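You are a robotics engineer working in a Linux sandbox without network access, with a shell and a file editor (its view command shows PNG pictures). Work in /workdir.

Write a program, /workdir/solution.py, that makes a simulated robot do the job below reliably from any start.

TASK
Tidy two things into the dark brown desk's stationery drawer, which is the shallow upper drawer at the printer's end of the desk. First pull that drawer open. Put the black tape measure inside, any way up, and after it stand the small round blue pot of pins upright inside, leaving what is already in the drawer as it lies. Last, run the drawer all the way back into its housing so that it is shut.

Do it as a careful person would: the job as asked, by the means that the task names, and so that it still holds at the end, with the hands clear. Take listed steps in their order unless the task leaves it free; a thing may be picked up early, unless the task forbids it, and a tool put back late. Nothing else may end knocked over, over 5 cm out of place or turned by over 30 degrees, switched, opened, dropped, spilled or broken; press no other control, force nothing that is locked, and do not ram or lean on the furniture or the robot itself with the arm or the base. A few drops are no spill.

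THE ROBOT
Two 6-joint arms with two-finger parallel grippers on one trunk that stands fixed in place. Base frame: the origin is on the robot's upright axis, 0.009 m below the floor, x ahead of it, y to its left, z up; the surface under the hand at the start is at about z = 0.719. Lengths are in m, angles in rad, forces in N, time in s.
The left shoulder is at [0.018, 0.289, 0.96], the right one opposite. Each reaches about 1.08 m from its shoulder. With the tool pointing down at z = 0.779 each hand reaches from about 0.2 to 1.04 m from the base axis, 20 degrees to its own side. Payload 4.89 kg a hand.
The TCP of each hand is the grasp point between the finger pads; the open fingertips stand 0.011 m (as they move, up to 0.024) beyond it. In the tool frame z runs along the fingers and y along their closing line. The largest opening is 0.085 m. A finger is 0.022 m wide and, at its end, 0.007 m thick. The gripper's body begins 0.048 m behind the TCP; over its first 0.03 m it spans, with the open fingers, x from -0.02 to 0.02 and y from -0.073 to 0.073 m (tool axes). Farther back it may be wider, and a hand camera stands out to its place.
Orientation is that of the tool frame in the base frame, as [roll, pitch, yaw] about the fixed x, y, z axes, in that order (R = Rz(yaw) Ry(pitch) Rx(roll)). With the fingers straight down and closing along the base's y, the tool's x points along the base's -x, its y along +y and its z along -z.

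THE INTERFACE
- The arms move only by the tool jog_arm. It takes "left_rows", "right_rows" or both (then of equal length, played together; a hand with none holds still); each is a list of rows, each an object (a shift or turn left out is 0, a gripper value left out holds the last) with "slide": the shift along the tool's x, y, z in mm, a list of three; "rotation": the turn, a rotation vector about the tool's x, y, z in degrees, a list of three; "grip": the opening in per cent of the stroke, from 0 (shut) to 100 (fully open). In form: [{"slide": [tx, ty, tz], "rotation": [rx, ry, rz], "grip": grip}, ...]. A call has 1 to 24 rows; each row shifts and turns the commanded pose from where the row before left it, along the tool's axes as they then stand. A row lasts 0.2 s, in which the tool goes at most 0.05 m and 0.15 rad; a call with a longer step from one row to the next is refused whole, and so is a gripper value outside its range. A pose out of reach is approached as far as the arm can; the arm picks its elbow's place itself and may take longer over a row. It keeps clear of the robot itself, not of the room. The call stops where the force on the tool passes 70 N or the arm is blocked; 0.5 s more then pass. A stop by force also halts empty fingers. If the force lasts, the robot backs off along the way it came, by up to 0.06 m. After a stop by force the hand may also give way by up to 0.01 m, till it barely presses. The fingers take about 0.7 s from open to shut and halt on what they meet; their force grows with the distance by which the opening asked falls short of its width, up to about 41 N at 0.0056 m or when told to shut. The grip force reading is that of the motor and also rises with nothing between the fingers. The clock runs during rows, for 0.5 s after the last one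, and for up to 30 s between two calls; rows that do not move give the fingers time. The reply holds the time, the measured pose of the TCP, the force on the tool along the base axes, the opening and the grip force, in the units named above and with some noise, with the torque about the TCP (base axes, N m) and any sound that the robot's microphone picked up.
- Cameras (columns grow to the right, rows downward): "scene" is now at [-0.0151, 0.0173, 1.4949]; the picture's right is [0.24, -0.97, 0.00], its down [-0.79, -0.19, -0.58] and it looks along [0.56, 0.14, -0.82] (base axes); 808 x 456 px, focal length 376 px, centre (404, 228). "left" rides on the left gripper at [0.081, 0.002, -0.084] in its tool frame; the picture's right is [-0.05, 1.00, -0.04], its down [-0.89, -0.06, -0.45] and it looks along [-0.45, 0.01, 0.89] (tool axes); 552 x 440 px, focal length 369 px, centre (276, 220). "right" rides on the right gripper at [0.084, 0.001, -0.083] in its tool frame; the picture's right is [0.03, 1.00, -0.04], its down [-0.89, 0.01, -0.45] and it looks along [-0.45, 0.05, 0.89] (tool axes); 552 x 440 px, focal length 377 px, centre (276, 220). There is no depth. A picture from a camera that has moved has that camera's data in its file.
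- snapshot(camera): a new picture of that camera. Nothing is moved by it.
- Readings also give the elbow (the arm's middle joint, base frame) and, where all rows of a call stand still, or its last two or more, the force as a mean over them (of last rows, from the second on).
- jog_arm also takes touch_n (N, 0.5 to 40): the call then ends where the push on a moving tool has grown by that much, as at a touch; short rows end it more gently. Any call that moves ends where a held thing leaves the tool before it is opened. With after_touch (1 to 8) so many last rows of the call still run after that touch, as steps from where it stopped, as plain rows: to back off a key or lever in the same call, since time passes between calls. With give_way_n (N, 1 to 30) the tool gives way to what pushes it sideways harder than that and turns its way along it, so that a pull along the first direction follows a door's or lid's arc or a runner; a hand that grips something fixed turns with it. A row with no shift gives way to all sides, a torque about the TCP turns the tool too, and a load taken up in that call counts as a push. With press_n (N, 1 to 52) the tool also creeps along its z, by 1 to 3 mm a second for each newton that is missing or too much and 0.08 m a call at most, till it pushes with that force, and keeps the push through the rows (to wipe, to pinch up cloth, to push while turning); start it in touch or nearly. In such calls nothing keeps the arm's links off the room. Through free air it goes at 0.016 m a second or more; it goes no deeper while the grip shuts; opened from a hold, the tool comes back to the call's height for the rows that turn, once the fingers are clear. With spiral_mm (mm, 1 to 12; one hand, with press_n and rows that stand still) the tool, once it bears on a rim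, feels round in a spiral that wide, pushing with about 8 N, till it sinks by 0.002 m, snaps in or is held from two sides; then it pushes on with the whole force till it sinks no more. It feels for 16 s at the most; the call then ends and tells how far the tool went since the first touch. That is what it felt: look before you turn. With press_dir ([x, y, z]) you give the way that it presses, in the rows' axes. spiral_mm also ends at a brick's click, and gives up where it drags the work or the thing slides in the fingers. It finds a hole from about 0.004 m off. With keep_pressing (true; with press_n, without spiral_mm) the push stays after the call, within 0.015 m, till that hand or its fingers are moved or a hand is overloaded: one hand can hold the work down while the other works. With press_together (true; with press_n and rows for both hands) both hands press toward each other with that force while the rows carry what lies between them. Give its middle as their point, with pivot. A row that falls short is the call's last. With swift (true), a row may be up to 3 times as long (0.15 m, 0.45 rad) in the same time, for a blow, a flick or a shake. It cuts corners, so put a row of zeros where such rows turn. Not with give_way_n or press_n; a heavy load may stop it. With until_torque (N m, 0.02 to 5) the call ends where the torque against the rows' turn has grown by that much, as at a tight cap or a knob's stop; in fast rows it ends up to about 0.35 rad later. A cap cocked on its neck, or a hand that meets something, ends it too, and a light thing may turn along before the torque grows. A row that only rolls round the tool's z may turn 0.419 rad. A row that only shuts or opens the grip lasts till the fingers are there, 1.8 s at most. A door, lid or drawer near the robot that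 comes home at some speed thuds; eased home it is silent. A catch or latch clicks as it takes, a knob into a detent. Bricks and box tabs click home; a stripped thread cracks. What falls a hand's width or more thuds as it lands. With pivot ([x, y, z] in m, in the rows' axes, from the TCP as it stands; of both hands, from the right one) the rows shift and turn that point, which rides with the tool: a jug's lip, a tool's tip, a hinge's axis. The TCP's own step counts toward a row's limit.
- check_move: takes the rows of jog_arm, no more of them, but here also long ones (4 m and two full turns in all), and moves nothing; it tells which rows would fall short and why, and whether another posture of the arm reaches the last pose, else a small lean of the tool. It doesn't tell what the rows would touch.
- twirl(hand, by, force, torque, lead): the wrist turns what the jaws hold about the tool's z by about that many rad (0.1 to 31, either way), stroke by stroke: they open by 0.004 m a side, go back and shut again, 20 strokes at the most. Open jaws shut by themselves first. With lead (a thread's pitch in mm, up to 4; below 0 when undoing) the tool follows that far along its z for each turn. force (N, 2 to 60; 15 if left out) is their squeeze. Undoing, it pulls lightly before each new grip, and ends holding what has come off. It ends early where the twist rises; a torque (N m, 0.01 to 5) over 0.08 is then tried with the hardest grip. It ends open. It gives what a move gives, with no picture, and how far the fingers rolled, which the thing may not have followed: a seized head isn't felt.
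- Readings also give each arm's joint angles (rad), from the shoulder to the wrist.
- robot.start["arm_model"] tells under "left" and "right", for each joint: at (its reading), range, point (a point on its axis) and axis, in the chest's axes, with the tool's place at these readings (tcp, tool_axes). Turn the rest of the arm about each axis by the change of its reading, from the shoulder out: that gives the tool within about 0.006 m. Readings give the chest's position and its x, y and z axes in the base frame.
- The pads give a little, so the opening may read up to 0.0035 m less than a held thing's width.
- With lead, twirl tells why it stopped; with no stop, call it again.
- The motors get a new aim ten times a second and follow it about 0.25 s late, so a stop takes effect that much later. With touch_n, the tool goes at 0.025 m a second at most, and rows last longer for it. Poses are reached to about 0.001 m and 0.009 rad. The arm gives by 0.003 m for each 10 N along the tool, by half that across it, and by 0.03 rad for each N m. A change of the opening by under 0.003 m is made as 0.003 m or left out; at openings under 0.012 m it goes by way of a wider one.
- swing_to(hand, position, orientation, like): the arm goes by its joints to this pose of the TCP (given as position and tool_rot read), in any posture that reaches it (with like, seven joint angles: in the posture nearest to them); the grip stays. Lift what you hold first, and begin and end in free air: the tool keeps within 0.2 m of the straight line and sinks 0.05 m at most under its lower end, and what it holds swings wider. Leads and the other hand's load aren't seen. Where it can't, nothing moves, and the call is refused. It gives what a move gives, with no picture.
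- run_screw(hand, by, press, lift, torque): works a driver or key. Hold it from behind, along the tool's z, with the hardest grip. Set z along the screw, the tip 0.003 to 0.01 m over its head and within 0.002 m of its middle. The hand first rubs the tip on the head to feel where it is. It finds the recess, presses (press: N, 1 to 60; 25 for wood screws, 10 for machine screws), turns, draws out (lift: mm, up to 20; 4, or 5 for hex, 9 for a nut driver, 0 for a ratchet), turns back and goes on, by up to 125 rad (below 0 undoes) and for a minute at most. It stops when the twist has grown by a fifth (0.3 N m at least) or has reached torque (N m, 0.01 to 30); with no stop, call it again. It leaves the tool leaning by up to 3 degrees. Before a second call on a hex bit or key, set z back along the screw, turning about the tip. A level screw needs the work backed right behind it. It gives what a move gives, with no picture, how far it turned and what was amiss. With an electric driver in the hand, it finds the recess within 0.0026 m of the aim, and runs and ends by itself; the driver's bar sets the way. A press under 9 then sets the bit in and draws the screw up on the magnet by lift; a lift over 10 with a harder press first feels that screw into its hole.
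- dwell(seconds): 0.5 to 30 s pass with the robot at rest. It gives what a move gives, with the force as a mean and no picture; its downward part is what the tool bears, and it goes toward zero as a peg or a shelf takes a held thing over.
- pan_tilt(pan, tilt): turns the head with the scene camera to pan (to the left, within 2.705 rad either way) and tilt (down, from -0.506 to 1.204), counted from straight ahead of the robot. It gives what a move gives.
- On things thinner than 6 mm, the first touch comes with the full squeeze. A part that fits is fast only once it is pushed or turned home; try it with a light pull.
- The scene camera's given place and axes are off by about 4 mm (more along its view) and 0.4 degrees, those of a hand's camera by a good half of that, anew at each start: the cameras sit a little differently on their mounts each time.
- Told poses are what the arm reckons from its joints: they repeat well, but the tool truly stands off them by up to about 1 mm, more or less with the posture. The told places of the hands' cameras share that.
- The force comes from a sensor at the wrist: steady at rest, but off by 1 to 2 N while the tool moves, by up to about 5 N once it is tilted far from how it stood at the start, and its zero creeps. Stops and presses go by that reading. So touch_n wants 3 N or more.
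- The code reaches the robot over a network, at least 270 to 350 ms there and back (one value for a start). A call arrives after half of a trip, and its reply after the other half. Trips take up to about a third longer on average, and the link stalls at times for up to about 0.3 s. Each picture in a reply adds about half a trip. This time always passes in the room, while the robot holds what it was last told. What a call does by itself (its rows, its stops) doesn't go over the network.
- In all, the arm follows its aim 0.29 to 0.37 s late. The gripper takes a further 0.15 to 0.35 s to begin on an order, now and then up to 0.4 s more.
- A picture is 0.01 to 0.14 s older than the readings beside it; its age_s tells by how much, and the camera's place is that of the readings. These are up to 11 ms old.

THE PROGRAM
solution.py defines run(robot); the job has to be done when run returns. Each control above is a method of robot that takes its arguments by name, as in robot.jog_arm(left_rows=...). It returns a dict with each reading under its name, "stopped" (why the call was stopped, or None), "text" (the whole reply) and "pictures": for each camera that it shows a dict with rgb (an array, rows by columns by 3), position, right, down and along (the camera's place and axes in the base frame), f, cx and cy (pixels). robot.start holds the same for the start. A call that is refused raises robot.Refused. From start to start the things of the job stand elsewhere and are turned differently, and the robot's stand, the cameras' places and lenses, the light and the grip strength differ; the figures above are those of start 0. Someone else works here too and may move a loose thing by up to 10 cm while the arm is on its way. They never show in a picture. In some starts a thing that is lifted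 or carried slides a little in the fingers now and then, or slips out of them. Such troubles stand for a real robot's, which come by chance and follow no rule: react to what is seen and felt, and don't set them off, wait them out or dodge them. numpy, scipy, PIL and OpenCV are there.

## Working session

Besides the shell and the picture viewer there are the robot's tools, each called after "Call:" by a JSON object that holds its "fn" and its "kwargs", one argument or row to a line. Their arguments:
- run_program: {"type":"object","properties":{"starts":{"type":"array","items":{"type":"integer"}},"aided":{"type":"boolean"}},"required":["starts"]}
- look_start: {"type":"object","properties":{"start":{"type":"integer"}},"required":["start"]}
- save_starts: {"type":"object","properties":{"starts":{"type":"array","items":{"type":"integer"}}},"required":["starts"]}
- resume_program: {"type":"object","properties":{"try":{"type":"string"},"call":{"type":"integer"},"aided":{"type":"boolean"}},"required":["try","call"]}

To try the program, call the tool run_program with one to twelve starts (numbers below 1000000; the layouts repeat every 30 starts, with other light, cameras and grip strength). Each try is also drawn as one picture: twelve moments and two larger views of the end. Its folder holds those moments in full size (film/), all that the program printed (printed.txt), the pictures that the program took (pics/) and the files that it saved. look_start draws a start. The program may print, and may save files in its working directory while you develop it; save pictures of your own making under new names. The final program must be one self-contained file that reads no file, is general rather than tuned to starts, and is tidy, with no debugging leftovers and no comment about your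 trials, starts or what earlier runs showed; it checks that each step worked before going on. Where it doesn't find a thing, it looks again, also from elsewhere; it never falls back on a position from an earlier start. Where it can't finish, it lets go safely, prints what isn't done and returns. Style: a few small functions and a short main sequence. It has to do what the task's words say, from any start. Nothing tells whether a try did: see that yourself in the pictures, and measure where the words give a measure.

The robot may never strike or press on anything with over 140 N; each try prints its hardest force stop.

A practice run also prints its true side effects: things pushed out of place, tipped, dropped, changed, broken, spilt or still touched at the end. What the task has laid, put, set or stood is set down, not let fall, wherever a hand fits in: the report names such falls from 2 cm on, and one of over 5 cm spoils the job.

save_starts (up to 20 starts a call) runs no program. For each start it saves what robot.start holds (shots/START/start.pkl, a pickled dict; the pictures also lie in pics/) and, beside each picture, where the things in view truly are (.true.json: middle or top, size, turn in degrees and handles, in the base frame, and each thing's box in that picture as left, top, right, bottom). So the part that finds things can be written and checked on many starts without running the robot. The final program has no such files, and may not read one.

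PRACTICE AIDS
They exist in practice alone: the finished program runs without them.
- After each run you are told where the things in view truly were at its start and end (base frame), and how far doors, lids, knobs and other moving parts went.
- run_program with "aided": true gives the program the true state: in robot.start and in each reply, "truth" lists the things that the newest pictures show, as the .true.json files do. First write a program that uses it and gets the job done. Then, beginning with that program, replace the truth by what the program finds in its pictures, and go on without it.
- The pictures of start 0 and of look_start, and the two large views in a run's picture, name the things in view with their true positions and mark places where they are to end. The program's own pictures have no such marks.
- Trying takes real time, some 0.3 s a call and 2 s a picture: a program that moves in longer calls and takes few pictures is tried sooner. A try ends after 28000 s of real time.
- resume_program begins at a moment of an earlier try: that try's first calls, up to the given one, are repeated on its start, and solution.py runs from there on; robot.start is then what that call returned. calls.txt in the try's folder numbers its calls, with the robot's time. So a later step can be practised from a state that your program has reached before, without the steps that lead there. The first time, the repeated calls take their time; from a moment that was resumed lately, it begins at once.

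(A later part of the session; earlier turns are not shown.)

View /tmp/ends.png

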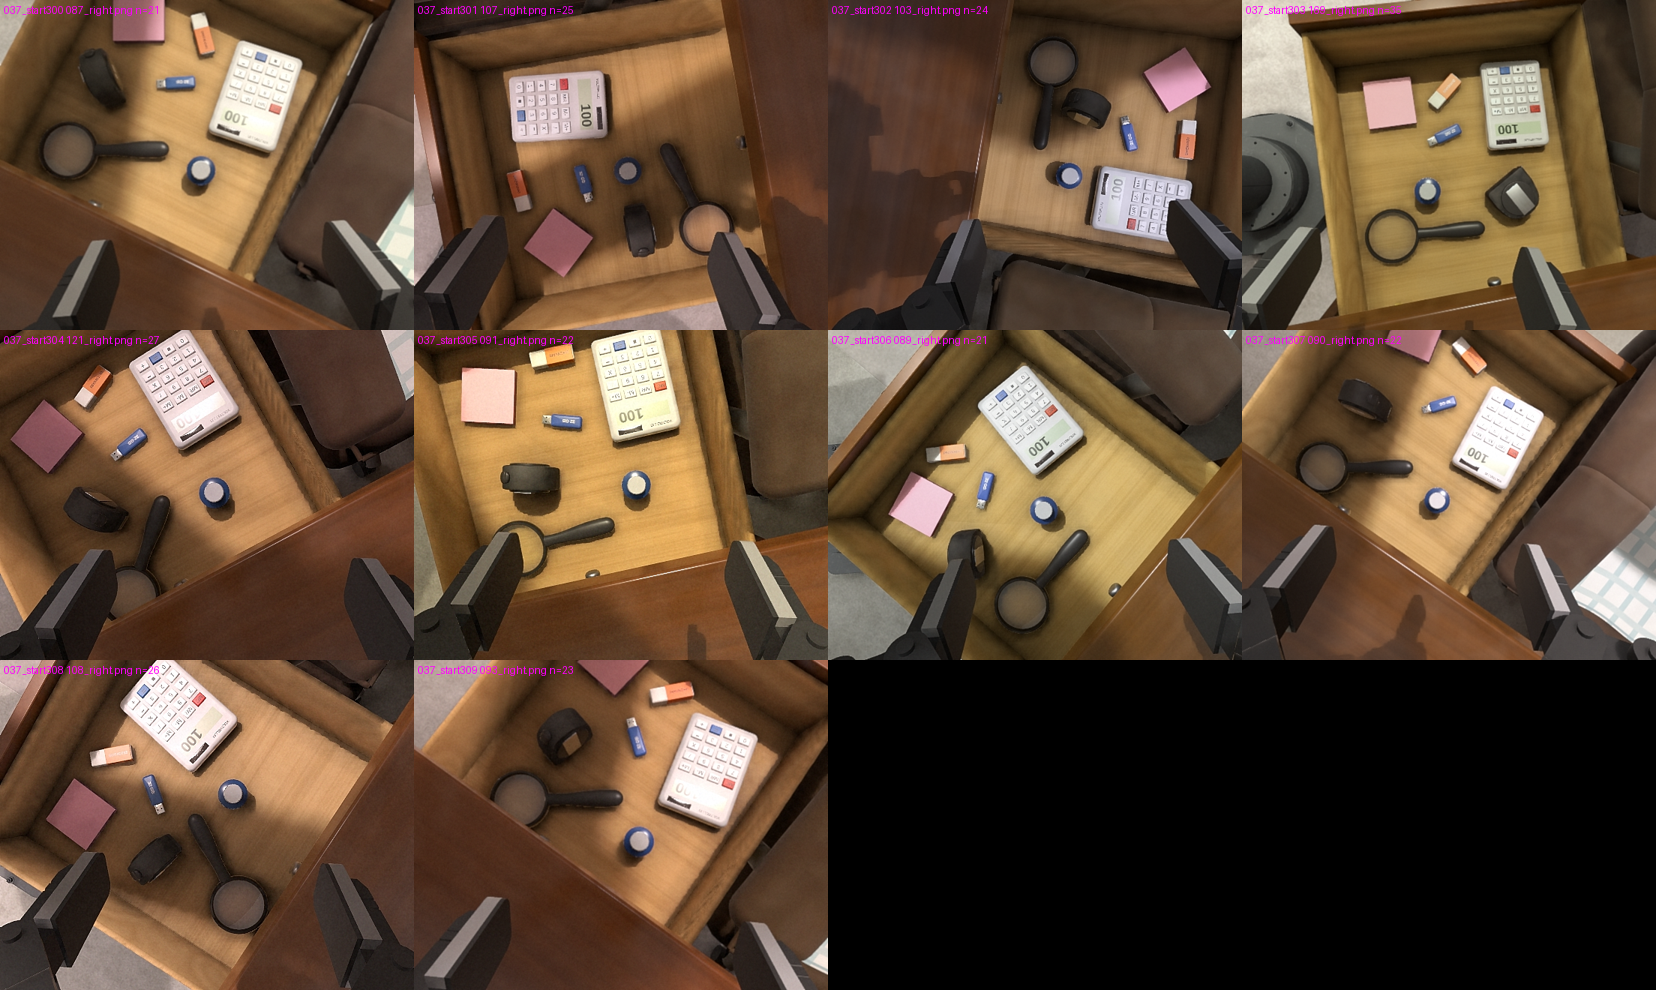

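View /tmp/s304.png

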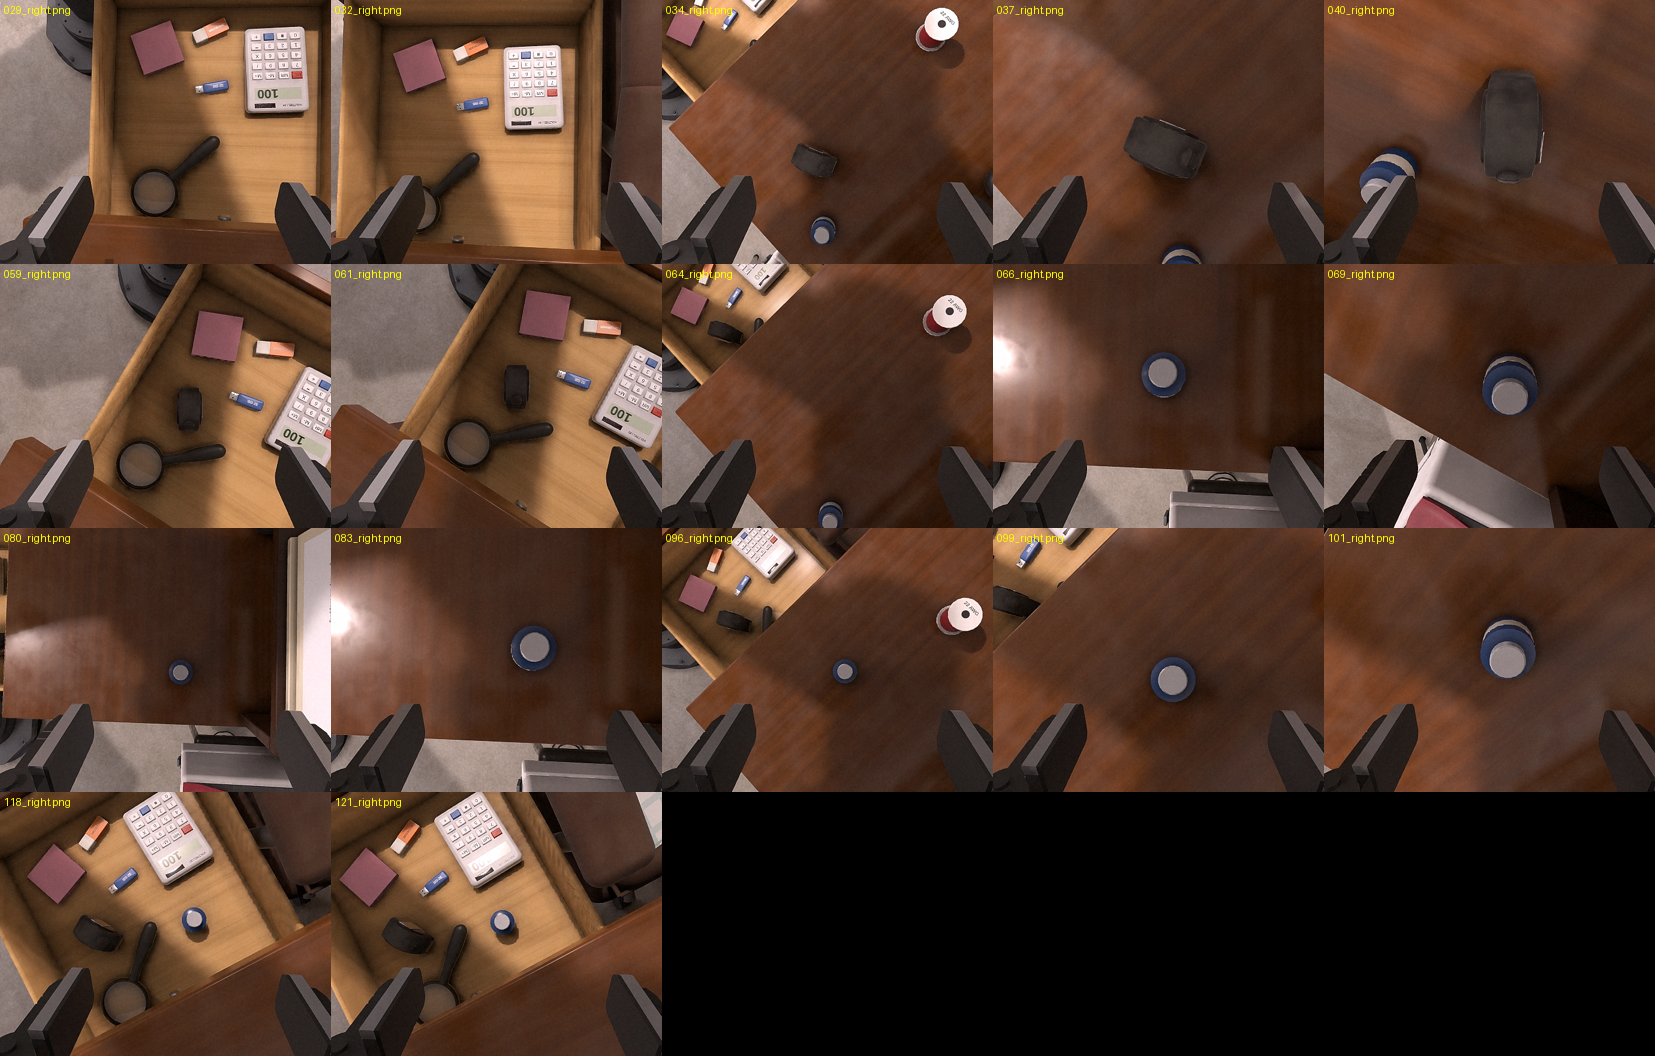

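```bash
cd /workdir && for s in 304; do echo == $s; sed -n 48,85p runs/037_start$s/calls.txt | tr '\n' ';'; echo; done; for s in 300 301 302 305 306 307 308 309; do echo == $s $(ls runs/037_start$s/pics/*.png | xargs -n1 basename | sed 's/_right.png/r/;s/_left.png/l/;s/_scene.png/s/' | tr '\n' ' '); done; cat dev/spy.py | head -80; cat dev/build.sh; cat dev/rep.py
```

```text
== 304
48 116.8 s jog_arm;49 117.2 s snapshot;50 121.1 s jog_arm;51 121.4 s snapshot;52 126.4 s jog_arm;53 126.8 s snapshot;54 129.5 s jog_arm;55 134.0 s jog_arm;56 135.8 s jog_arm;57 137.8 s jog_arm;58 139.9 s jog_arm;59 142.2 s jog_arm;60 143.8 s jog_arm;61 146.9 s jog_arm;62 147.3 s snapshot;63 150.6 s jog_arm;64 150.9 s snapshot;65 156.2 s jog_arm;66 157.8 s jog_arm;67 162.3 s jog_arm;68 164.2 s jog_arm;69 166.3 s jog_arm;70 169.8 s jog_arm;71 171.9 s jog_arm;72 174.2 s jog_arm;73 175.9 s jog_arm;74 178.4 s jog_arm;75 178.8 s snapshot;76 182.0 s jog_arm;77 182.4 s snapshot;78 190.3 s jog_arm;79 190.7 s snapshot;80 193.3 s jog_arm;81 197.8 s jog_arm;82 199.7 s jog_arm;83 201.7 s jog_arm;84 203.6 s jog_arm;85 206.5 s jog_arm;
== 300 000l 000r 000s 004r 005l 007s 010r 012r 015r 027r 030r 032r 035r 038r 057r 059r 062r 064r 067r 085r 087r 101r 103r
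== 301 000l 000r 000s 004r 005l 007s 010r 012r 015r 017r 029r 032r 034r 037r 040r 053r 056r 059r 077r 079r 082r 085r 087r 104r 107r 120r 123r
== 302 000l 000r 000s 004r 005l 007s 010r 012r 015r 025r 037r 040r 042r 045r 047r 050r 054r 074r 076r 079r 081r 084r 101r 103r 117r 120r
== 305 000l 000r 000s 004r 005l 007s 010r 012r 015r 027r 030r 032r 035r 038r 041r 060r 063r 066r 068r 071r 089r 091r 105r 107r
== 306 000l 000r 000s 004r 005l 007s 010r 012r 015r 027r 030r 032r 035r 039r 058r 060r 064r 066r 069r 087r 089r 103r 105r
== 307 000l 000r 000s 004r 005l 007s 010r 012r 015r 017r 029r 032r 034r 037r 040r 059r 061r 064r 067r 070r 088r 090r 104r 106r
== 308 000l 000r 000s 004r 005l 007s 010r 012r 015r 017r 029r 032r 034r 038r 040r 043r 062r 064r 067r 069r 072r 083r 086r 088r 106r 108r 122r 124r
== 309 000l 000r 000s 004r 005l 007s 010r 012r 015r 017r 029r 032r 034r 037r 040r 059r 061r 064r 066r 069r 073r 091r 093r 107r 109r


class Spy:
    def __init__(s, robot):
        s._r = robot; s.start = robot.start; s.Refused = robot.Refused; s.truth = {}; s.shots = []; s.tag = ''
        s._take(robot.start)
    def _take(s, rep):
        for t in rep.get('truth') or []: s.truth[t['name']] = t
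    def __getattr__(s, n):
        f = getattr(s._r, n)
        def g(**k):
            import sys
            rep = f(**k); s._take(rep)
            fr = sys._getframe(1); names = []
            while fr and fr.f_code.co_name not in ('run', 'main'):
                if fr.f_code.co_name not in ('jog', 'look', 'g', '<genexpr>'): names.append(fr.f_code.co_name)
                fr = fr.f_back
            who = '<'.join(names[:3])
            if n == 'snapshot':
                p = rep['pictures'][k['camera']]
                s.shots.append(dict(tag=s.tag, who=who, position=[float(v) for v in p['position']], truth=dict(s.truth)))
                import json; json.dump(s.shots, open('shots.json', 'w'))
                print('  snap', len(s.shots), who, s.tag)
            elif 'right_position' in rep:
                extra = {a: b for a, b in rep.items() if not a.startswith(('left', 'right', 'chest', 'head', 'text', 'time', 'truth', 'pictures', 'stopped'))}
                h = 'left' if 'left_rows' in k else 'right'
                print(f"  {rep['time_s']} {h[0]} {who} {len(k.get(h+'_rows', []))} p{rep[h+'_position']} F{rep[h+'_contact_force']} w{rep[h+'_gripper_width']} g{rep[h+'_grasp_force']}", rep['stopped'] or '', ['stopped '+l for l in rep['text'].split('\n') if 'out of reach' in l] or '', extra or '')
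            return rep
        return g
#!/bin/bash
cd /workdir
cat dev/p1.py dev/p2.py dev/p3.py dev/p4.py > solution.py
if [ "$1" != clean ]; then cat dev/spy.py $2 dev/wrap.py >> solution.py; fi
python3 -m py_compile solution.py && wc -l solution.py
import sys,glob,re,numpy as np
for d in sorted(glob.glob('/workdir/runs/'+sys.argv[1]+'*'),key=lambda d:(d.split('_start')[0],int(d.split('start')[-1]))):
    L=open(d+'/log.txt').read().split('\n'); out=[]
    n=lambda s:[float(v) for v in re.findall(r'-?\d+\.\d*',s)]
    r=[l for l in L if l.startswith('## rough')][0]; ex=[n(l)[3] for l in L if l.startswith('## exact')]; e0=[n(l)[:3] for l in L if l.startswith('## exact')][0]
    out.append(f"corr{np.round(e0,2)} ex{ex}"); out.append('bar'+str([(round(n(l)[0]),n(l)[-1]) for l in L if l.startswith('## bar')]))
    W=[(n(l.split(' w')[1])[:2],np.linalg.norm(n(l.split('F[')[1])[:3])) for l in L if ' move<run_drawer' in l or (' move<shut_drawer 1 ' in l)]
    if W: out.append(f"w{min(w[0][0] for w in W):.4f} g{max(w[0][1] for w in W):.0f} F{W[0][1]:.0f}/{max(w[1] for w in W):.0f}")
    out.append('tb%d'%sum(' move<take_bar' in l for l in L))
    s=''
    for l in L:
        if l.startswith('## spot'):
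            m=re.search(r'(desk|drawer) (None|\((\d\.\d+), (\d))',l); s+=' '+('T' if 'tape' in l else 'P')+('d' if m[1]=='drawer' else '')+(m[3][1:]+('L' if m[4]=='1' else '') if m[3] else '-')
        if l.startswith('## take'): v=n(l); s+=f" [{l.split()[2][0]} {l.split()[3][0]} l{v[-2]} w{v[-1]:.3f}]"
        if l.startswith('## carry'): s+=f" <{l.split()[2][0]}>"
    print(d.split('/')[-1],*out); print('   ',s)
    for l in L:
        if 'leant' in l or 'stopped' in l and not('move<bring' in l and 'as much as was asked' in l): print('    !',re.sub(r' +',' ',l)[:230])
    if not L[-2].startswith('Done'): print('    !!',[l for l in L if l[:1].isalpha()][-1])
```

```bash
cd /workdir && cp solution.py /workdir/dev/solution_v037.py.txt && dev/build.sh spy && cat dev/wrap.py
```

```text
980 solution.py


main = run


def run(robot):
    import contextlib, traceback, pickle
    spy = Spy(robot); G = globals(); keep = []; notes = []; B = []
    np.set_printoptions(precision=3, suppress=True, linewidth=200)
    def true_frame():
        D = spy.truth.get('desk right top drawer')
        if not D: return None
        H = np.array(D['handles'][0]); a = np.array(D['centre']) - H; a[2] = 0; a /= np.linalg.norm(a); H = H + a * D['now']
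        axes = np.array([a, np.cross([0, 0, 1], a), [0, 0, 1]]).T
        return H - axes @ np.array([-.006, .231, -.11]), axes
    def hook(name, after):
        f = G[name]
        def g(*a, **k):
            r = f(*a, **k); after(r, *a); return r
        g.__name__ = name; G[name] = g
    def corner(kind):
        def after(r, pics, *a):
            c, sc = (r, 0) if kind == 'rough' else r
            F = (pics[0] if kind == 'rough' else pics).frame; T = true_frame(); e = ''
            if T: d = T[1].T @ F.axes @ about_z(c[2]); e = np.r_[((F.to_base(np.r_[c[:2], 0]) - T[0]) @ T[1]), np.degrees(np.arctan2(d[1, 0], d[0, 0]))]
            print('##', kind, c, round(sc, 2), 'err', e)
        return after
    def on_spot(r, pic, thing, surface, least):
        t = spy.truth.get(thing.name); e = ''
        if t: c = pic.frame.from_base(t['centre']); e = f"true {c} yaw {t['yaw']} tilt {t['tilt']} err {(r.place[:2] - c[:2]) * 1000 if r else ''}"
        print('## spot', thing.name, 'desk' if surface is DESK else 'drawer', r and (round(float(r.score), 2), [l is r.lie for l in thing.lies].index(True), r.place), e)
    hook('rough_corner', corner('rough')); hook('exact_corner', corner('exact')); hook('spot', on_spot)
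    hook('fit_bar', lambda r, *a: print('## bar', (r[0] - HANDLE) * 1000, round(r[1], 2)))
    hook('take', lambda r, arm, *a: (print('## take', r, arm.name, *a), notes.append(f"take:{int(bool(r))}{arm.name[0]}")))
    hook('carry', lambda r, arm, *a: (print('## carry', bool(r), *a), notes.append(f"carry:{int(bool(r))}")))
    init = Picture.__init__
    def pinit(s, data, arms):
        init(s, data, arms)
        keep.append(dict(position=list(data['position']), origin=s.frame.origin, axes=s.frame.axes, arms={a.name: {k: v for k, v in a.state.items() if k.startswith((a.name, 'chest'))} for a in arms}))
    Picture.__init__ = pinit
    with open('log.txt', 'w') as f, contextlib.redirect_stdout(f):
        try: main(spy)
        except Exception: traceback.print_exc(file=f)
    pickle.dump(keep, open('frames.pkl', 'wb'))
    print([l[:150] for l in open('log.txt').read().split('\n') if l[:1].isalpha()][-1], *notes, len(spy.shots), 'pics')
```

Call:
{"fn": "run_program", "kwargs": {
  "starts": [301,303,304,308],
  "aided": true
}}

```text
start 301: the program ran to its end; ended at 292 s after 111 calls; force stops 0; side effects: none; picture: runs/038_start301/film.png
truly, at the start (base frame, m): desk right top drawer middle [0.838, -0.306, 0.556], slid to 0.0 (shut 0.0, open 0.38); tape measure middle [0.857, -0.303, 0.742], turned -131.0 degrees; pot of pins middle [0.967, -0.274, 0.731], turned -86.0 degrees
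truly, at the end (base frame, m): desk right top drawer middle [0.838, -0.306, 0.556], slid to 0.0 (shut 0.0, open 0.38); tape measure middle [0.788, -0.391, 0.546], turned -132.0 degrees; pot of pins middle [0.929, -0.297, 0.552], turned -60.0 degrees; sticky notes middle [0.692, -0.313, 0.535], turned -179.0 degrees; desk right writing slide middle [0.86, -0.326, 0.66], slid to 0.0 (shut 0.0, open 0.3); calculator middle [0.857, -0.186, 0.54], turned -139.0 degrees; wire spool middle [1.0, -0.119, 0.734], turned -42.0 degrees
truly, parts that move: desk right top drawer slides from 0 (shut) to 380 (open) mm: 0 at the start, 0 to 365.5 on the way, 0 at the end; desk right writing slide slides from 0 (shut) to 300 (open) mm: 0 at the start, 0 to 0 on the way, 0 at the end; desk right file drawer slides from 0 (shut) to 400 (open) mm: 0 at the start, 0 to 0 on the way, 0 at the end; stapler arm turns from 0 (shut) to 9 (open) degrees: -0 at the start, -0 to -0 on the way, -0 at the end; printer power switch turns from 0 (shut) to 18 (open) degrees: -0 at the start, -0 to -0 on the way, -0 at the end
Done: both things are in the drawer, and it is shut. take:1r carry:0 take:0r take:1r carry:1 take:1r carry:1 27 pics

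start 303: the program ran to its end; ended at 269 s after 105 calls; force stops 0; side effects: none; picture: runs/038_start303/film.png
truly, at the start (base frame, m): desk right top drawer middle [0.55, -0.48, 0.552], slid to 0.0 (shut 0.0, open 0.38); tape measure middle [0.993, -0.616, 0.739], turned 126.0 degrees; pot of pins middle [0.699, -0.605, 0.728], turned -134.0 degrees; copy holder middle [0.422, -0.77, 1.01], turned 174.0 degrees; stapler arm middle [0.455, -0.737, 0.747], turned to -0.0 degrees (shut 0.0, open 9.0); desk right writing slide middle [0.547, -0.51, 0.656], slid to 0.0 (shut 0.0, open 0.3); stapler middle [0.455, -0.739, 0.721], turned 98.0 degrees
truly, at the end (base frame, m): desk right top drawer middle [0.55, -0.48, 0.552], slid to 0.0 (shut 0.0, open 0.38); tape measure middle [0.616, -0.554, 0.56], turned 99.0 degrees; desk right writing slide middle [0.547, -0.51, 0.656], slid to 0.0 (shut 0.0, open 0.3); calculator middle [0.66, -0.407, 0.536], turned 170.0 degrees
truly, parts that move: desk right top drawer slides from 0 (shut) to 380 (open) mm: 0 at the start, 0 to 363.5 on the way, 0 at the end; stapler arm turns from 0 (shut) to 9 (open) degrees: -0 at the start, -0 to -0 on the way, -0 at the end; desk right writing slide slides from 0 (shut) to 300 (open) mm: 0 at the start, 0 to 0 on the way, 0 at the end; desk right file drawer slides from 0 (shut) to 400 (open) mm: 0 at the start, 0 to 0 on the way, 0 at the end; desk lamp power switch turns from 0 (shut) to 18 (open) degrees: -0 at the start, -0 to -0 on the way, -0 at the end; desk lamp head turns from -20 (shut) to 30 (open) degrees: 0.3 at the start, 0.3 to 0.3 on the way, 0.3 at the end
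Done: both things are in the drawer, and it is shut. take:1r carry:1 take:1r carry:0 take:1r carry:1 24 pics

start 304: the program ran to its end; ended at 209 s after 83 calls; force stops 0; side effects: none; picture: runs/038_start304/film.png
truly, at the start (base frame, m): desk right top drawer middle [0.858, -0.21, 0.551], slid to 0.0 (shut 0.0, open 0.38); tape measure middle [0.826, -0.267, 0.738], turned -15.0 degrees; pot of pins middle [0.856, -0.384, 0.727], turned 80.0 degrees; copy holder middle [1.032, -0.474, 1.009], turned -129.0 degrees
truly, at the end (base frame, m): desk right top drawer middle [0.858, -0.21, 0.551], slid to -0.0 (shut 0.0, open 0.38); pot of pins middle [0.951, -0.2, 0.548], turned 122.0 degrees; sticky notes middle [0.708, -0.222, 0.53], turned -108.0 degrees; desk right writing slide middle [0.881, -0.229, 0.656], slid to 0.0 (shut 0.0, open 0.3); calculator middle [0.866, -0.087, 0.535], turned -127.0 degrees; wire spool middle [1.002, -0.028, 0.729], turned -39.0 degrees
truly, parts that move: desk right top drawer slides from 0 (shut) to 380 (open) mm: 0 at the start, 0 to 368.8 on the way, -0 at the end; desk right writing slide slides from 0 (shut) to 300 (open) mm: 0 at the start, 0 to 0 on the way, 0 at the end; desk right file drawer slides from 0 (shut) to 400 (open) mm: 0 at the start, 0 to 0 on the way, 0 at the end; stapler arm turns from 0 (shut) to 9 (open) degrees: -0 at the start, -0 to -0 on the way, -0 at the end; printer power switch turns from 0 (shut) to 18 (open) degrees: -0 at the start, -0 to -0 on the way, -0 at the end
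Done: both things are in the drawer, and it is shut. take:1r carry:1 take:1r carry:1 21 pics

start 308: the program ran to its end; ended at 201 s after 85 calls; force stops 0; side effects: none; picture: runs/038_start308/film.png
truly, at the start (base frame, m): desk right top drawer middle [0.779, -0.343, 0.56], slid to 0.0 (shut 0.0, open 0.38); tape measure middle [0.779, -0.142, 0.746], turned -155.0 degrees; pot of pins middle [0.686, -0.366, 0.735], turned -85.0 degrees; copy holder middle [0.916, -0.627, 1.017], turned -137.0 degrees; desk right writing slide middle [0.8, -0.364, 0.664], slid to 0.0 (shut 0.0, open 0.3)
truly, at the end (base frame, m): desk right top drawer middle [0.779, -0.343, 0.56], slid to -0.0 (shut 0.0, open 0.38); tape measure middle [0.859, -0.354, 0.567], turned -92.0 degrees; pot of pins middle [0.71, -0.414, 0.556], turned -78.0 degrees; desk right writing slide middle [0.8, -0.364, 0.664], slid to 0.0 (shut 0.0, open 0.3); calculator middle [0.794, -0.221, 0.544], turned -148.0 degrees
truly, parts that move: desk right top drawer slides from 0 (shut) to 380 (open) mm: 0 at the start, 0 to 366.6 on the way, -0 at the end; desk right writing slide slides from 0 (shut) to 300 (open) mm: 0 at the start, 0 to 0 on the way, 0 at the end; desk right file drawer slides from 0 (shut) to 400 (open) mm: 0 at the start, 0 to 0 on the way, 0 at the end; stapler arm turns from 0 (shut) to 9 (open) degrees: -0 at the start, -0 to -0 on the way, -0 at the end; desk lamp head turns from -20 (shut) to 30 (open) degrees: 0.3 at the start, 0.3 to 0.3 on the way, 0.3 at the end; printer power switch turns from 0 (shut) to 18 (open) degrees: -0 at the start, -0 to -0 on the way, -0 at the end
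Done: both things are in the drawer, and it is shut. take:1r carry:1 take:1r carry:1 22 pics
```

```bash
cd /workdir && dev/build.sh clean && cmp solution.py dev/solution_v037.py.txt; python3 dev/rep.py 038; grep -n "## take" runs/038_start301/log.txt | head -3; awk '/## take/{c++} c>=1 && c<=3' runs/038_start301/log.txt | cut -c1-260 | head -48
```

```text
906 solution.py
038_start301 corr[ 0.06 -0.02  0.11] ex[0.89, 0.86] bar[(1, 0.85), (1, 0.86)] w0.0692 g21 F14/16 tb4
     T.84 T.85 T.77 [T r l0.0 w0.035] <F> T.86L T.88L T.9L [F r l0.0 w0.070] T.86L T.89L T.87L [T r l0.0 w0.070] <T> Td.84L Td.84L P.88 P.94 P.9 [T r l-0.1 w0.040] <T> Pd.89 Pd.89
    !  84.3 r move<bring<carry 12 p[0.6083, -0.2316, 0.8237] F[0.8, -0.6, 0.2] w0.0 g17.1 stopped in row 6 (right hand): the held thing left the tool; the commanded pose is now the measured one 
    !  279.3 r move<shut_drawer 24 p[0.6674, -0.1528, 0.6011] F[-4.0, 1.6, -1.1] w0.0695 g20.6 stopped in row 12 (right hand): the force on the tool changed by as much as was asked; the commanded pose now lies on the row's line, as far 
038_start303 corr[ 0.01 -0.   -0.  ] ex[0.86] bar[(-4, 0.79), (-4, 0.8)] w0.0692 g43 F12/12 tb4
     T- T.85 T.91 T.9 [T r l-0.4 w0.035] <T> Td.84 Td.82 P.56 P.91 P.92 [T r l-0.3 w0.040] <F> P.88 P.94 P.88 [T r l-0.1 w0.040] <T> Pd.9 Pd.89
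    !  168.6 r move<bring<carry 16 p[0.6465, -0.5325, 0.8201] F[-0.2, 0.6, -0.6] w0.0 g1.9 stopped in row 6 (right hand): the held thing left the tool; the commanded pose is now the measured one {'heard': 'thud'}
    !  255.5 r move<shut_drawer 24 p[0.5747, -0.2532, 0.5971] F[-4.3, 3.0, 6.2] w0.0692 g41.3 stopped in row 6 (right hand): the force on the tool changed by as much as was asked; the commanded pose now lies on the row's line, as far al
038_start304 corr[ 0.07 -0.02  0.1 ] ex[0.79, 0.82] bar[(-1, 0.79), (-2, 0.76)] w0.0693 g36 F10/10 tb4
     T.92 T.91 T.84 [T r l0.0 w0.035] <T> Td.89 Td.82 P.75 P.93 P.9 [T r l-0.1 w0.040] <T> Pd.89 Pd.9
    !  195.2 r move<shut_drawer 24 p[0.681, -0.0657, 0.594] F[-4.7, -5.8, -1.6] w0.0693 g35.1 stopped in row 10 (right hand): the force on the tool changed by as much as was asked; the commanded pose now lies on the row's line, as far a
038_start308 corr[ 0.04 -0.02  0.07] ex[0.89, 0.86] bar[(-2, 0.79), (-1, 0.78)] w0.0691 g30 F12/14 tb4
     T- T.87 T.9 T.93 [T r l0.0 w0.035] <T> Td.86 Td.85 P.82 P.9 P.89 [T r l0.0 w0.040] <T> Pd.84 Pd.84
    !  188.9 r move<shut_drawer 24 p[0.6229, -0.1759, 0.6066] F[-0.4, 5.4, 0.1] w0.0691 g29.8 stopped in row 9 (right hand): the force on the tool changed by as much as was asked; the commanded pose now lies on the row's line, as far al
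44:## take True right [ 0.235  0.241  0.041 -1.563  0.   ] 0.035
68:## take False right [ 0.114  0.129  0.024 -1.524  0.   ] 0.07
81:## take True right [ 0.087  0.06   0.024 -1.486  0.   ] 0.07
## take True right [ 0.235  0.241  0.041 -1.563  0.   ] 0.035
  79.6 r move<bring<carry 4 p[0.8569, -0.3049, 0.8247] F[0.6, 0.3, -3.3] w0.0319 g20.9   
  82.3 r move<bring<carry 9 p[0.6831, -0.2984, 0.8239] F[0.6, 0.1, -2.9] w0.0319 g20.7   
  84.3 r move<bring<carry 12 p[0.6083, -0.2316, 0.8237] F[0.8, -0.6, 0.2] w0.0 g17.1 stopped in row 6 (right hand): the held thing left the tool; the commanded pose is now the measured one  
  86.2 r grip<withdraw<carry 1 p[0.6082, -0.2315, 0.8236] F[0.9, -0.2, 0.0] w0.0636 g0.1   
  88.5 r move<withdraw<carry 6 p[0.6082, -0.2314, 0.8833] F[0.4, 0.4, -0.4] w0.0636 g0.1   
  90.0 r grip<withdraw<carry 1 p[0.6082, -0.2314, 0.8832] F[0.3, 0.4, -0.2] w0.0851 g0.0   
## carry False [ 0.235  0.241  0.041 -1.563  0.   ] [-0.125  0.131 -0.138 -1.571  0.   ] 0.035
  92.5 r move<travel<look_down_at 7 p[0.565, -0.2661, 1.0472] F[1.8, -0.8, -1.0] w0.0851 g0.0   
  snap 13 look_down_at<search<put_away 
## spot tape measure desk (0.86, 1, array([0.118, 0.129, 4.776])) true [0.116 0.132 0.016] yaw -129.0 tilt 90 err [ 2.148 -2.874]
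  96.4 r move<travel<look_down_at 10 p[0.6899, -0.3471, 0.8575] F[1.4, -0.4, -0.5] w0.0851 g0.0   
  snap 14 look_down_at<search<put_away 
## spot tape measure desk (0.88, 1, array([0.114, 0.129, 4.759])) true [0.116 0.132 0.016] yaw -129.0 tilt 90 err [-1.514 -2.286]
  118.0 r move<travel<transfer 6 p[0.6919, -0.3083, 0.824] F[0.8, -0.3, 0.1] w0.0851 g0.0   
  snap 15 transfer<put_away 
## spot tape measure desk (0.9, 1, array([0.115, 0.13 , 4.758])) true [0.116 0.132 0.016] yaw -129.0 tilt 90 err [-1.077 -1.378]
  120.0 r grip<take<transfer 1 p[0.6919, -0.3086, 0.824] F[0.8, 0.3, 0.4] w0.0851 g0.2   
  124.6 r move<take<transfer 4 p[0.6924, -0.3084, 0.7333] F[0.6, 0.3, 0.2] w0.0851 g0.1   
  126.8 r grip<take<transfer 1 p[0.6924, -0.3084, 0.7334] F[0.4, 0.5, -0.3] w0.0 g16.2   
  129.1 r grip<withdraw<take 1 p[0.6924, -0.3084, 0.7334] F[0.7, 0.2, 0.1] w0.0851 g0.0   
  131.3 r move<withdraw<take 6 p[0.6926, -0.3083, 0.7932] F[0.5, 0.5, -0.4] w0.0851 g0.0   
  132.8 r move<rise<withdraw 2 p[0.6927, -0.3084, 0.8248] F[0.5, 0.2, 0.2] w0.0851 g0.1   
  133.9 r grip<withdraw<take 1 p[0.6926, -0.3083, 0.8248] F[0.6, 0.1, 0.1] w0.0851 g0.0   
## take False right [ 0.114  0.129  0.024 -1.524  0.   ] 0.07
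  136.7 r move<travel<look_down_at 9 p[0.6602, -0.3177, 1.0473] F[1.5, -0.5, -1.1] w0.0851 g0.0   
  snap 16 look_down_at<search<put_away 
## spot tape measure desk (0.86, 1, array([0.09 , 0.057, 4.766])) true [0.089 0.062 0.016] yaw -127.0 tilt 90 err [ 0.442 -5.021]
  140.5 r move<travel<look_down_at 9 p[0.5977, -0.392, 0.8568] F[1.1, -0.8, -0.7] w0.0851 g0.1   
  snap 17 look_down_at<search<put_away 
## spot tape measure desk (0.89, 1, array([0.087, 0.06 , 4.797])) true [0.089 0.062 0.016] yaw -127.0 tilt 90 err [-1.711 -2.117]
  166.2 r move<travel<transfer 6 p[0.6258, -0.3434, 0.8247] F[0.1, -0.1, 0.2] w0.0851 g0.1   
  snap 18 transfer<put_away 
## spot tape measure desk (0.87, 1, array([0.088, 0.061, 4.783])) true [0.089 0.062 0.016] yaw -127.0 tilt 90 err [-1.055 -1.638]
  168.2 r grip<take<transfer 1 p[0.6257, -0.3435, 0.8247] F[0.1, 0.2, -0.2] w0.0851 g0.1   
  172.8 r move<take<transfer 4 p[0.6264, -0.3427, 0.7331] F[0.3, 0.4, 0.7] w0.0851 g0.0   
  175.0 r grip<take<transfer 1 p[0.6265, -0.3422, 0.7334] F[-0.7, 0.8, 3.0] w0.0673 g20.2   
## take True right [ 0.087  0.06   0.024 -1.486  0.   ] 0.07
  176.9 r move<bring<carry 5 p[0.6267, -0.3423, 0.8246] F[0.1, 0.3, -3.3] w0.0673 g21.1   
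  178.7 r move<bring<carry 4 p[0.6729, -0.2889, 0.8238] F[0.0, 0.0, -2.8] w0.0673 g20.7   
  181.9 r move<bring<carry 11 p[0.5156, -0.1478, 0.8248] F[0.9, 0.3, -2.9] w0.0673 g20.4   
  185.2 r move<bring<carry 12 p[0.5145, -0.1486, 0.5898] F[0.9, 0.4, -2.2] w0.0673 g21.1   
  189.2 r move<bring<carry 22 p[0.5143, -0.1487, 0.5545] F[0.3, 0.4, -2.1] w0.0673 g21.3 stopped in row 15 (right hand): the force on the tool changed by as much as was asked; the commanded pose now lies on the row's line, as far along as the tool got  
  190.8 r grip<withdraw<carry 1 p[0.5143, -0.1486, 0.5547] F[0.1, 0.1, 0.6] w0.0851 g0.0   
  193.0 r move<withdraw<carry 6 p[0.514, -0.1494, 0.6141] F[0.1, 0.1, 0.0] w0.0851 g0.1   
  195.6 r move<rise<withdraw 8 p[0.5141, -0.1488, 0.825] F[0.4, 0.2, -0.6] w0.0851 g0.1   
  196.8 r grip<withdraw<carry 1 p[0.514, -0.1488, 0.8246] F[0.1, 0.3, -0.6] w0.0851 g0.1   
## carry True [ 0.087  0.06   0.024 -1.486  0.   ] [-0.125  0.131 -0.155 -1.571  0.   ] 0.07
```

Call:
{"fn": "run_program", "kwargs": {
  "starts": [310,311,312,313,314,315,316,317,318,319]
}}

```text
start 310: the program ran to its end; ended at 198 s after 81 calls; force stops 0; side effects: none; picture: runs/039_start310/film.png
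truly, at the start (base frame, m): desk right top drawer middle [0.805, -0.366, 0.55], slid to 0.0 (shut 0.0, open 0.38); tape measure middle [0.644, -0.321, 0.736], turned -25.0 degrees; pot of pins middle [0.764, -0.34, 0.725], turned -177.0 degrees
truly, at the end (base frame, m): desk right top drawer middle [0.805, -0.366, 0.55], slid to -0.0 (shut 0.0, open 0.38); tape measure middle [0.895, -0.373, 0.557], turned -19.0 degrees; pot of pins middle [0.751, -0.414, 0.546], turned -171.0 degrees; sticky notes middle [0.66, -0.353, 0.529], turned -114.0 degrees; desk right writing slide middle [0.824, -0.388, 0.654], slid to 0.0 (shut 0.0, open 0.3); calculator middle [0.828, -0.231, 0.534], turned -147.0 degrees; wire spool middle [1.024, -0.174, 0.728], turned -50.0 degrees
truly, parts that move: desk right top drawer slides from 0 (shut) to 380 (open) mm: 0 at the start, 0 to 362.4 on the way, -0 at the end; desk right writing slide slides from 0 (shut) to 300 (open) mm: 0 at the start, 0 to 0 on the way, 0 at the end; desk right file drawer slides from 0 (shut) to 400 (open) mm: 0 at the start, 0 to 0 on the way, 0 at the end; stapler arm turns from 0 (shut) to 9 (open) degrees: -0 at the start, -0 to -0 on the way, -0 at the end
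Done: both things are in the drawer, and it is shut.

start 311: the program ran to its end; ended at 204 s after 83 calls; force stops 0; side effects: none; picture: runs/039_start311/film.png
truly, at the start (base frame, m): desk right top drawer middle [0.789, -0.298, 0.565], slid to 0.0 (shut 0.0, open 0.38); tape measure middle [0.822, -0.27, 0.752], turned 17.0 degrees; pot of pins middle [0.677, -0.448, 0.741], turned 125.0 degrees; desk right writing slide middle [0.81, -0.319, 0.669], slid to 0.0 (shut 0.0, open 0.3); copy holder middle [0.927, -0.582, 1.022], turned -137.0 degrees; wire spool middle [0.95, -0.14, 0.743], turned -47.0 degrees
truly, at the end (base frame, m): desk right top drawer middle [0.789, -0.298, 0.565], slid to 0.0 (shut 0.0, open 0.38); tape measure middle [0.73, -0.382, 0.573], turned 44.0 degrees; pot of pins middle [0.881, -0.299, 0.562], turned -145.0 degrees; desk right writing slide middle [0.81, -0.319, 0.669], slid to 0.0 (shut 0.0, open 0.3); calculator middle [0.804, -0.163, 0.549], turned -139.0 degrees; wire spool middle [0.95, -0.14, 0.743], turned -47.0 degrees
truly, parts that move: desk right top drawer slides from 0 (shut) to 380 (open) mm: 0 at the start, 0 to 365.3 on the way, 0 at the end; desk right writing slide slides from 0 (shut) to 300 (open) mm: 0 at the start, 0 to 0 on the way, 0 at the end; desk right file drawer slides from 0 (shut) to 400 (open) mm: 0 at the start, 0 to 0 on the way, 0 at the end; stapler arm turns from 0 (shut) to 9 (open) degrees: -0 at the start, -0 to -0 on the way, -0 at the end; printer power switch turns from 0 (shut) to 18 (open) degrees: -0 at the start, -0 to -0 on the way, -0 at the end
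Done: both things are in the drawer, and it is shut.

start 312: the program ran to its end; ended at 194 s after 83 calls; force stops 0; side effects: none; picture: runs/039_start312/film.png
truly, at the start (base frame, m): desk right top drawer middle [0.819, -0.255, 0.549], slid to 0.0 (shut 0.0, open 0.38); tape measure middle [0.916, -0.316, 0.736], turned 64.0 degrees; pot of pins middle [0.739, -0.373, 0.725], turned -27.0 degrees; desk right writing slide middle [0.84, -0.276, 0.654], slid to 0.0 (shut 0.0, open 0.3)
truly, at the end (base frame, m): desk right top drawer middle [0.819, -0.255, 0.549], slid to 0.0 (shut 0.0, open 0.38); tape measure middle [0.87, -0.279, 0.557], turned 60.0 degrees; pot of pins middle [0.763, -0.3, 0.546], turned -28.0 degrees; desk right writing slide middle [0.84, -0.276, 0.654], slid to 0.0 (shut 0.0, open 0.3); calculator middle [0.838, -0.125, 0.533], turned -131.0 degrees; usb stick middle [0.78, -0.228, 0.528], turned -179.0 degrees; wire spool middle [0.977, -0.091, 0.727], turned -45.0 degrees
truly, parts that move: desk right top drawer slides from 0 (shut) to 380 (open) mm: 0 at the start, 0 to 363.5 on the way, 0 at the end; desk right writing slide slides from 0 (shut) to 300 (open) mm: 0 at the start, 0 to 0 on the way, 0 at the end; desk right file drawer slides from 0 (shut) to 400 (open) mm: 0 at the start, 0 to 0 on the way, 0 at the end; stapler arm turns from 0 (shut) to 9 (open) degrees: -0 at the start, -0 to -0 on the way, -0 at the end; printer power switch turns from 0 (shut) to 18 (open) degrees: -0 at the start, -0 to -0 on the way, -0 at the end
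Done: both things are in the drawer, and it is shut.

start 313: the program ran to its end; ended at 302 s after 122 calls; force stops 0; side effects: none; picture: runs/039_start313/film.png
truly, at the start (base frame, m): desk right top drawer middle [0.886, -0.304, 0.563], slid to 0.0 (shut 0.0, open 0.38); tape measure middle [0.815, -0.39, 0.749], turned -163.0 degrees; pot of pins middle [0.903, -0.347, 0.738], turned 94.0 degrees
truly, at the end (base frame, m): desk right top drawer middle [0.886, -0.304, 0.563], slid to 0.0 (shut 0.0, open 0.38); tape measure middle [0.82, -0.375, 0.57], turned -151.0 degrees; pot of pins middle [0.903, -0.291, 0.559], turned 112.0 degrees; sticky notes middle [0.742, -0.296, 0.542], turned -113.0 degrees; wire spool middle [1.019, -0.169, 0.741], turned -46.0 degrees; desk right writing slide middle [0.907, -0.325, 0.667], slid to 0.0 (shut 0.0, open 0.3); calculator middle [0.895, -0.186, 0.547], turned -103.0 degrees
truly, parts that move: desk right top drawer slides from 0 (shut) to 380 (open) mm: 0 at the start, 0 to 369.3 on the way, 0 at the end; desk right writing slide slides from 0 (shut) to 300 (open) mm: 0 at the start, 0 to 0 on the way, 0 at the end; desk right file drawer slides from 0 (shut) to 400 (open) mm: 0 at the start, 0 to 0 on the way, 0 at the end; stapler arm turns from 0 (shut) to 9 (open) degrees: -0 at the start, -0 to -0 on the way, -0 at the end; printer power switch turns from 0 (shut) to 18 (open) degrees: -0 at the start, -0 to -0 on the way, -0 at the end
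Done: both things are in the drawer, and it is shut.

start 314: the program ran to its end; ended at 213 s after 84 calls; force stops 0; side effects: none; picture: runs/039_start314/film.png
truly, at the start (base frame, m): desk right top drawer middle [0.877, -0.216, 0.561], slid to 0.0 (shut 0.0, open 0.38); tape measure middle [0.79, -0.077, 0.748], turned 20.0 degrees; pot of pins middle [0.698, -0.186, 0.737], turned -77.0 degrees; desk right writing slide middle [0.899, -0.235, 0.665], slid to 0.0 (shut 0.0, open 0.3)
truly, at the end (base frame, m): desk right top drawer middle [0.877, -0.216, 0.561], slid to -0.0 (shut 0.0, open 0.38); tape measure middle [0.831, -0.304, 0.569], turned -9.0 degrees; pot of pins middle [0.958, -0.214, 0.558], turned -71.0 degrees; wire spool middle [0.988, -0.074, 0.739], turned -39.0 degrees; desk right writing slide middle [0.899, -0.235, 0.665], slid to 0.0 (shut 0.0, open 0.3); calculator middle [0.885, -0.095, 0.545], turned -133.0 degrees
truly, parts that move: desk right top drawer slides from 0 (shut) to 380 (open) mm: 0 at the start, 0 to 365.9 on the way, -0 at the end; desk right writing slide slides from 0 (shut) to 300 (open) mm: 0 at the start, 0 to 0 on the way, 0 at the end; desk right file drawer slides from 0 (shut) to 400 (open) mm: 0 at the start, 0 to 0 on the way, 0 at the end; stapler arm turns from 0 (shut) to 9 (open) degrees: -0 at the start, -0 to -0 on the way, -0 at the end
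Done: both things are in the drawer, and it is shut.

start 315: the program ran to its end; ended at 203 s after 86 calls; force stops 0; side effects: none; picture: runs/039_start315/film.png
truly, at the start (base frame, m): desk right top drawer middle [0.79, -0.267, 0.556], slid to 0.0 (shut 0.0, open 0.38); tape measure middle [1.02, -0.037, 0.743], turned 91.0 degrees; pot of pins middle [0.718, -0.337, 0.732], turned -104.0 degrees; desk right writing slide middle [0.812, -0.288, 0.661], slid to 0.0 (shut 0.0, open 0.3)
truly, at the end (base frame, m): desk right top drawer middle [0.79, -0.267, 0.556], slid to -0.0 (shut 0.0, open 0.38); tape measure middle [0.892, -0.275, 0.564], turned 54.0 degrees; pot of pins middle [0.723, -0.321, 0.553], turned -110.0 degrees; desk right writing slide middle [0.812, -0.288, 0.661], slid to 0.0 (shut 0.0, open 0.3); calculator middle [0.804, -0.139, 0.54], turned -130.0 degrees; wire spool middle [0.968, 0.06, 0.734], turned -44.0 degrees
truly, parts that move: desk right top drawer slides from 0 (shut) to 380 (open) mm: 0 at the start, 0 to 363.5 on the way, -0 at the end; desk right writing slide slides from 0 (shut) to 300 (open) mm: 0 at the start, 0 to 0 on the way, 0 at the end; desk right file drawer slides from 0 (shut) to 400 (open) mm: 0 at the start, 0 to 0 on the way, 0 at the end; stapler arm turns from 0 (shut) to 9 (open) degrees: -0 at the start, -0 to -0 on the way, -0 at the end; printer power switch turns from 0 (shut) to 18 (open) degrees: -0 at the start, -0 to -0 on the way, -0 at the end
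Done: both things are in the drawer, and it is shut.

start 316: the program ran to its end; ended at 206 s after 83 calls; force stops 0; side effects: none; picture: runs/039_start316/film.png
truly, at the start (base frame, m): desk right top drawer middle [0.835, -0.281, 0.556], slid to 0.0 (shut 0.0, open 0.38); tape measure middle [0.959, 0.027, 0.743], turned 97.0 degrees; pot of pins middle [0.666, -0.212, 0.732], turned 132.0 degrees; office chair seat middle [0.757, 0.579, 0.743], turned to -0.0 degrees (shut 0.0, open 360.0)
truly, at the end (base frame, m): desk right top drawer middle [0.835, -0.281, 0.556], slid to -0.0 (shut 0.0, open 0.38); tape measure middle [0.775, -0.34, 0.564], turned -167.0 degrees; pot of pins middle [0.929, -0.28, 0.553], turned 131.0 degrees; desk right writing slide middle [0.855, -0.303, 0.66], slid to 0.0 (shut 0.0, open 0.3); calculator middle [0.864, -0.154, 0.54], turned -139.0 degrees; wire spool middle [1.058, 0.009, 0.734], turned -48.0 degrees
truly, parts that move: desk right top drawer slides from 0 (shut) to 380 (open) mm: 0 at the start, 0 to 365 on the way, -0 at the end; office chair seat turns from 0 (shut) to 360 (open) degrees: -0 at the start, -0 to -0 on the way, -0 at the end; desk right writing slide slides from 0 (shut) to 300 (open) mm: 0 at the start, 0 to 0 on the way, 0 at the end; desk right file drawer slides from 0 (shut) to 400 (open) mm: 0 at the start, 0 to 0 on the way, 0 at the end; stapler arm turns from 0 (shut) to 9 (open) degrees: -0 at the start, -0 to -0 on the way, -0 at the end
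Done: both things are in the drawer, and it is shut.

start 317: the program ran to its end; ended at 276 s after 98 calls; force stops 0; side effects: none; picture: runs/039_start317/film.png
truly, at the start (base frame, m): desk right top drawer middle [0.742, -0.287, 0.549], slid to 0.0 (shut 0.0, open 0.38); tape measure middle [0.9, -0.38, 0.736], turned 96.0 degrees; pot of pins middle [1.037, -0.35, 0.725], turned -175.0 degrees; copy holder middle [0.682, -0.597, 1.006], turned -174.0 degrees; desk right writing slide middle [0.745, -0.316, 0.653], slid to 0.0 (shut 0.0, open 0.3)
truly, at the end (base frame, m): desk right top drawer middle [0.742, -0.287, 0.549], slid to 0.0 (shut 0.0, open 0.38); desk right writing slide middle [0.745, -0.316, 0.653], slid to 0.0 (shut 0.0, open 0.3)
truly, parts that move: desk right top drawer slides from 0 (shut) to 380 (open) mm: 0 at the start, 0 to 363.4 on the way, 0 at the end; desk right writing slide slides from 0 (shut) to 300 (open) mm: 0 at the start, 0 to 0 on the way, 0 at the end; desk right file drawer slides from 0 (shut) to 400 (open) mm: 0 at the start, 0 to 0 on the way, 0 at the end; desk lamp power switch turns from 0 (shut) to 18 (open) degrees: -0 at the start, -0 to -0 on the way, -0 at the end
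Done: both things are in the drawer, and it is shut.

start 318: the program ran to its end; ended at 237 s after 96 calls; force stops 0; side effects: none; picture: runs/039_start318/film.png
truly, at the start (base frame, m): desk right top drawer middle [0.786, -0.342, 0.55], slid to 0.0 (shut 0.0, open 0.38); tape measure middle [0.943, -0.114, 0.736], turned 92.0 degrees; pot of pins middle [0.862, -0.345, 0.725], turned -22.0 degrees; copy holder middle [0.92, -0.628, 1.007], turned -137.0 degrees; desk right writing slide middle [0.806, -0.364, 0.654], slid to 0.0 (shut 0.0, open 0.3); stapler arm middle [0.954, -0.583, 0.744], turned to -0.0 degrees (shut 0.0, open 9.0); stapler middle [0.956, -0.583, 0.719], turned 177.0 degrees
truly, at the end (base frame, m): desk right top drawer middle [0.786, -0.342, 0.55], slid to 0.0 (shut 0.0, open 0.38); tape measure middle [0.749, -0.401, 0.557], turned 88.0 degrees; pot of pins middle [0.89, -0.337, 0.546], turned 29.0 degrees; sticky notes middle [0.638, -0.332, 0.529], turned -111.0 degrees; desk right writing slide middle [0.806, -0.364, 0.654], slid to 0.0 (shut 0.0, open 0.3); calculator middle [0.811, -0.223, 0.534], turned -147.0 degrees
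truly, parts that move: desk right top drawer slides from 0 (shut) to 380 (open) mm: 0 at the start, 0 to 364.5 on the way, 0 at the end; desk right writing slide slides from 0 (shut) to 300 (open) mm: 0 at the start, 0 to 0 on the way, 0 at the end; stapler arm turns from 0 (shut) to 9 (open) degrees: -0 at the start, -0 to -0 on the way, -0 at the end; desk right file drawer slides from 0 (shut) to 400 (open) mm: 0 at the start, 0 to 0 on the way, 0 at the end
Done: both things are in the drawer, and it is shut.

start 319: the program ran to its end; ended at 211 s after 86 calls; force stops 0; side effects: none; picture: runs/039_start319/film.png
truly, at the start (base frame, m): desk right top drawer middle [0.874, -0.24, 0.567], slid to 0.0 (shut 0.0, open 0.38); tape measure middle [1.024, -0.167, 0.753], turned -81.0 degrees; pot of pins middle [0.8, -0.08, 0.742], turned 78.0 degrees; desk right writing slide middle [0.896, -0.259, 0.671], slid to 0.0 (shut 0.0, open 0.3)
truly, at the end (base frame, m): desk right top drawer middle [0.874, -0.24, 0.567], slid to 0.0 (shut 0.0, open 0.38); tape measure middle [0.858, -0.292, 0.574], turned -86.0 degrees; pot of pins middle [0.977, -0.219, 0.563], turned 122.0 degrees; desk right writing slide middle [0.896, -0.259, 0.671], slid to 0.0 (shut 0.0, open 0.3); calculator middle [0.894, -0.108, 0.551], turned -128.0 degrees; usb stick middle [0.832, -0.216, 0.545], turned -162.0 degrees
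truly, parts that move: desk right top drawer slides from 0 (shut) to 380 (open) mm: 0 at the start, 0 to 369.7 on the way, 0 at the end; desk right writing slide slides from 0 (shut) to 300 (open) mm: 0 at the start, 0 to 0 on the way, 0 at the end; desk right file drawer slides from 0 (shut) to 400 (open) mm: 0 at the start, 0 to 0 on the way, 0 at the end; stapler arm turns from 0 (shut) to 9 (open) degrees: -0 at the start, -0 to -0 on the way, -0 at the end
Done: both things are in the drawer, and it is shut.
```

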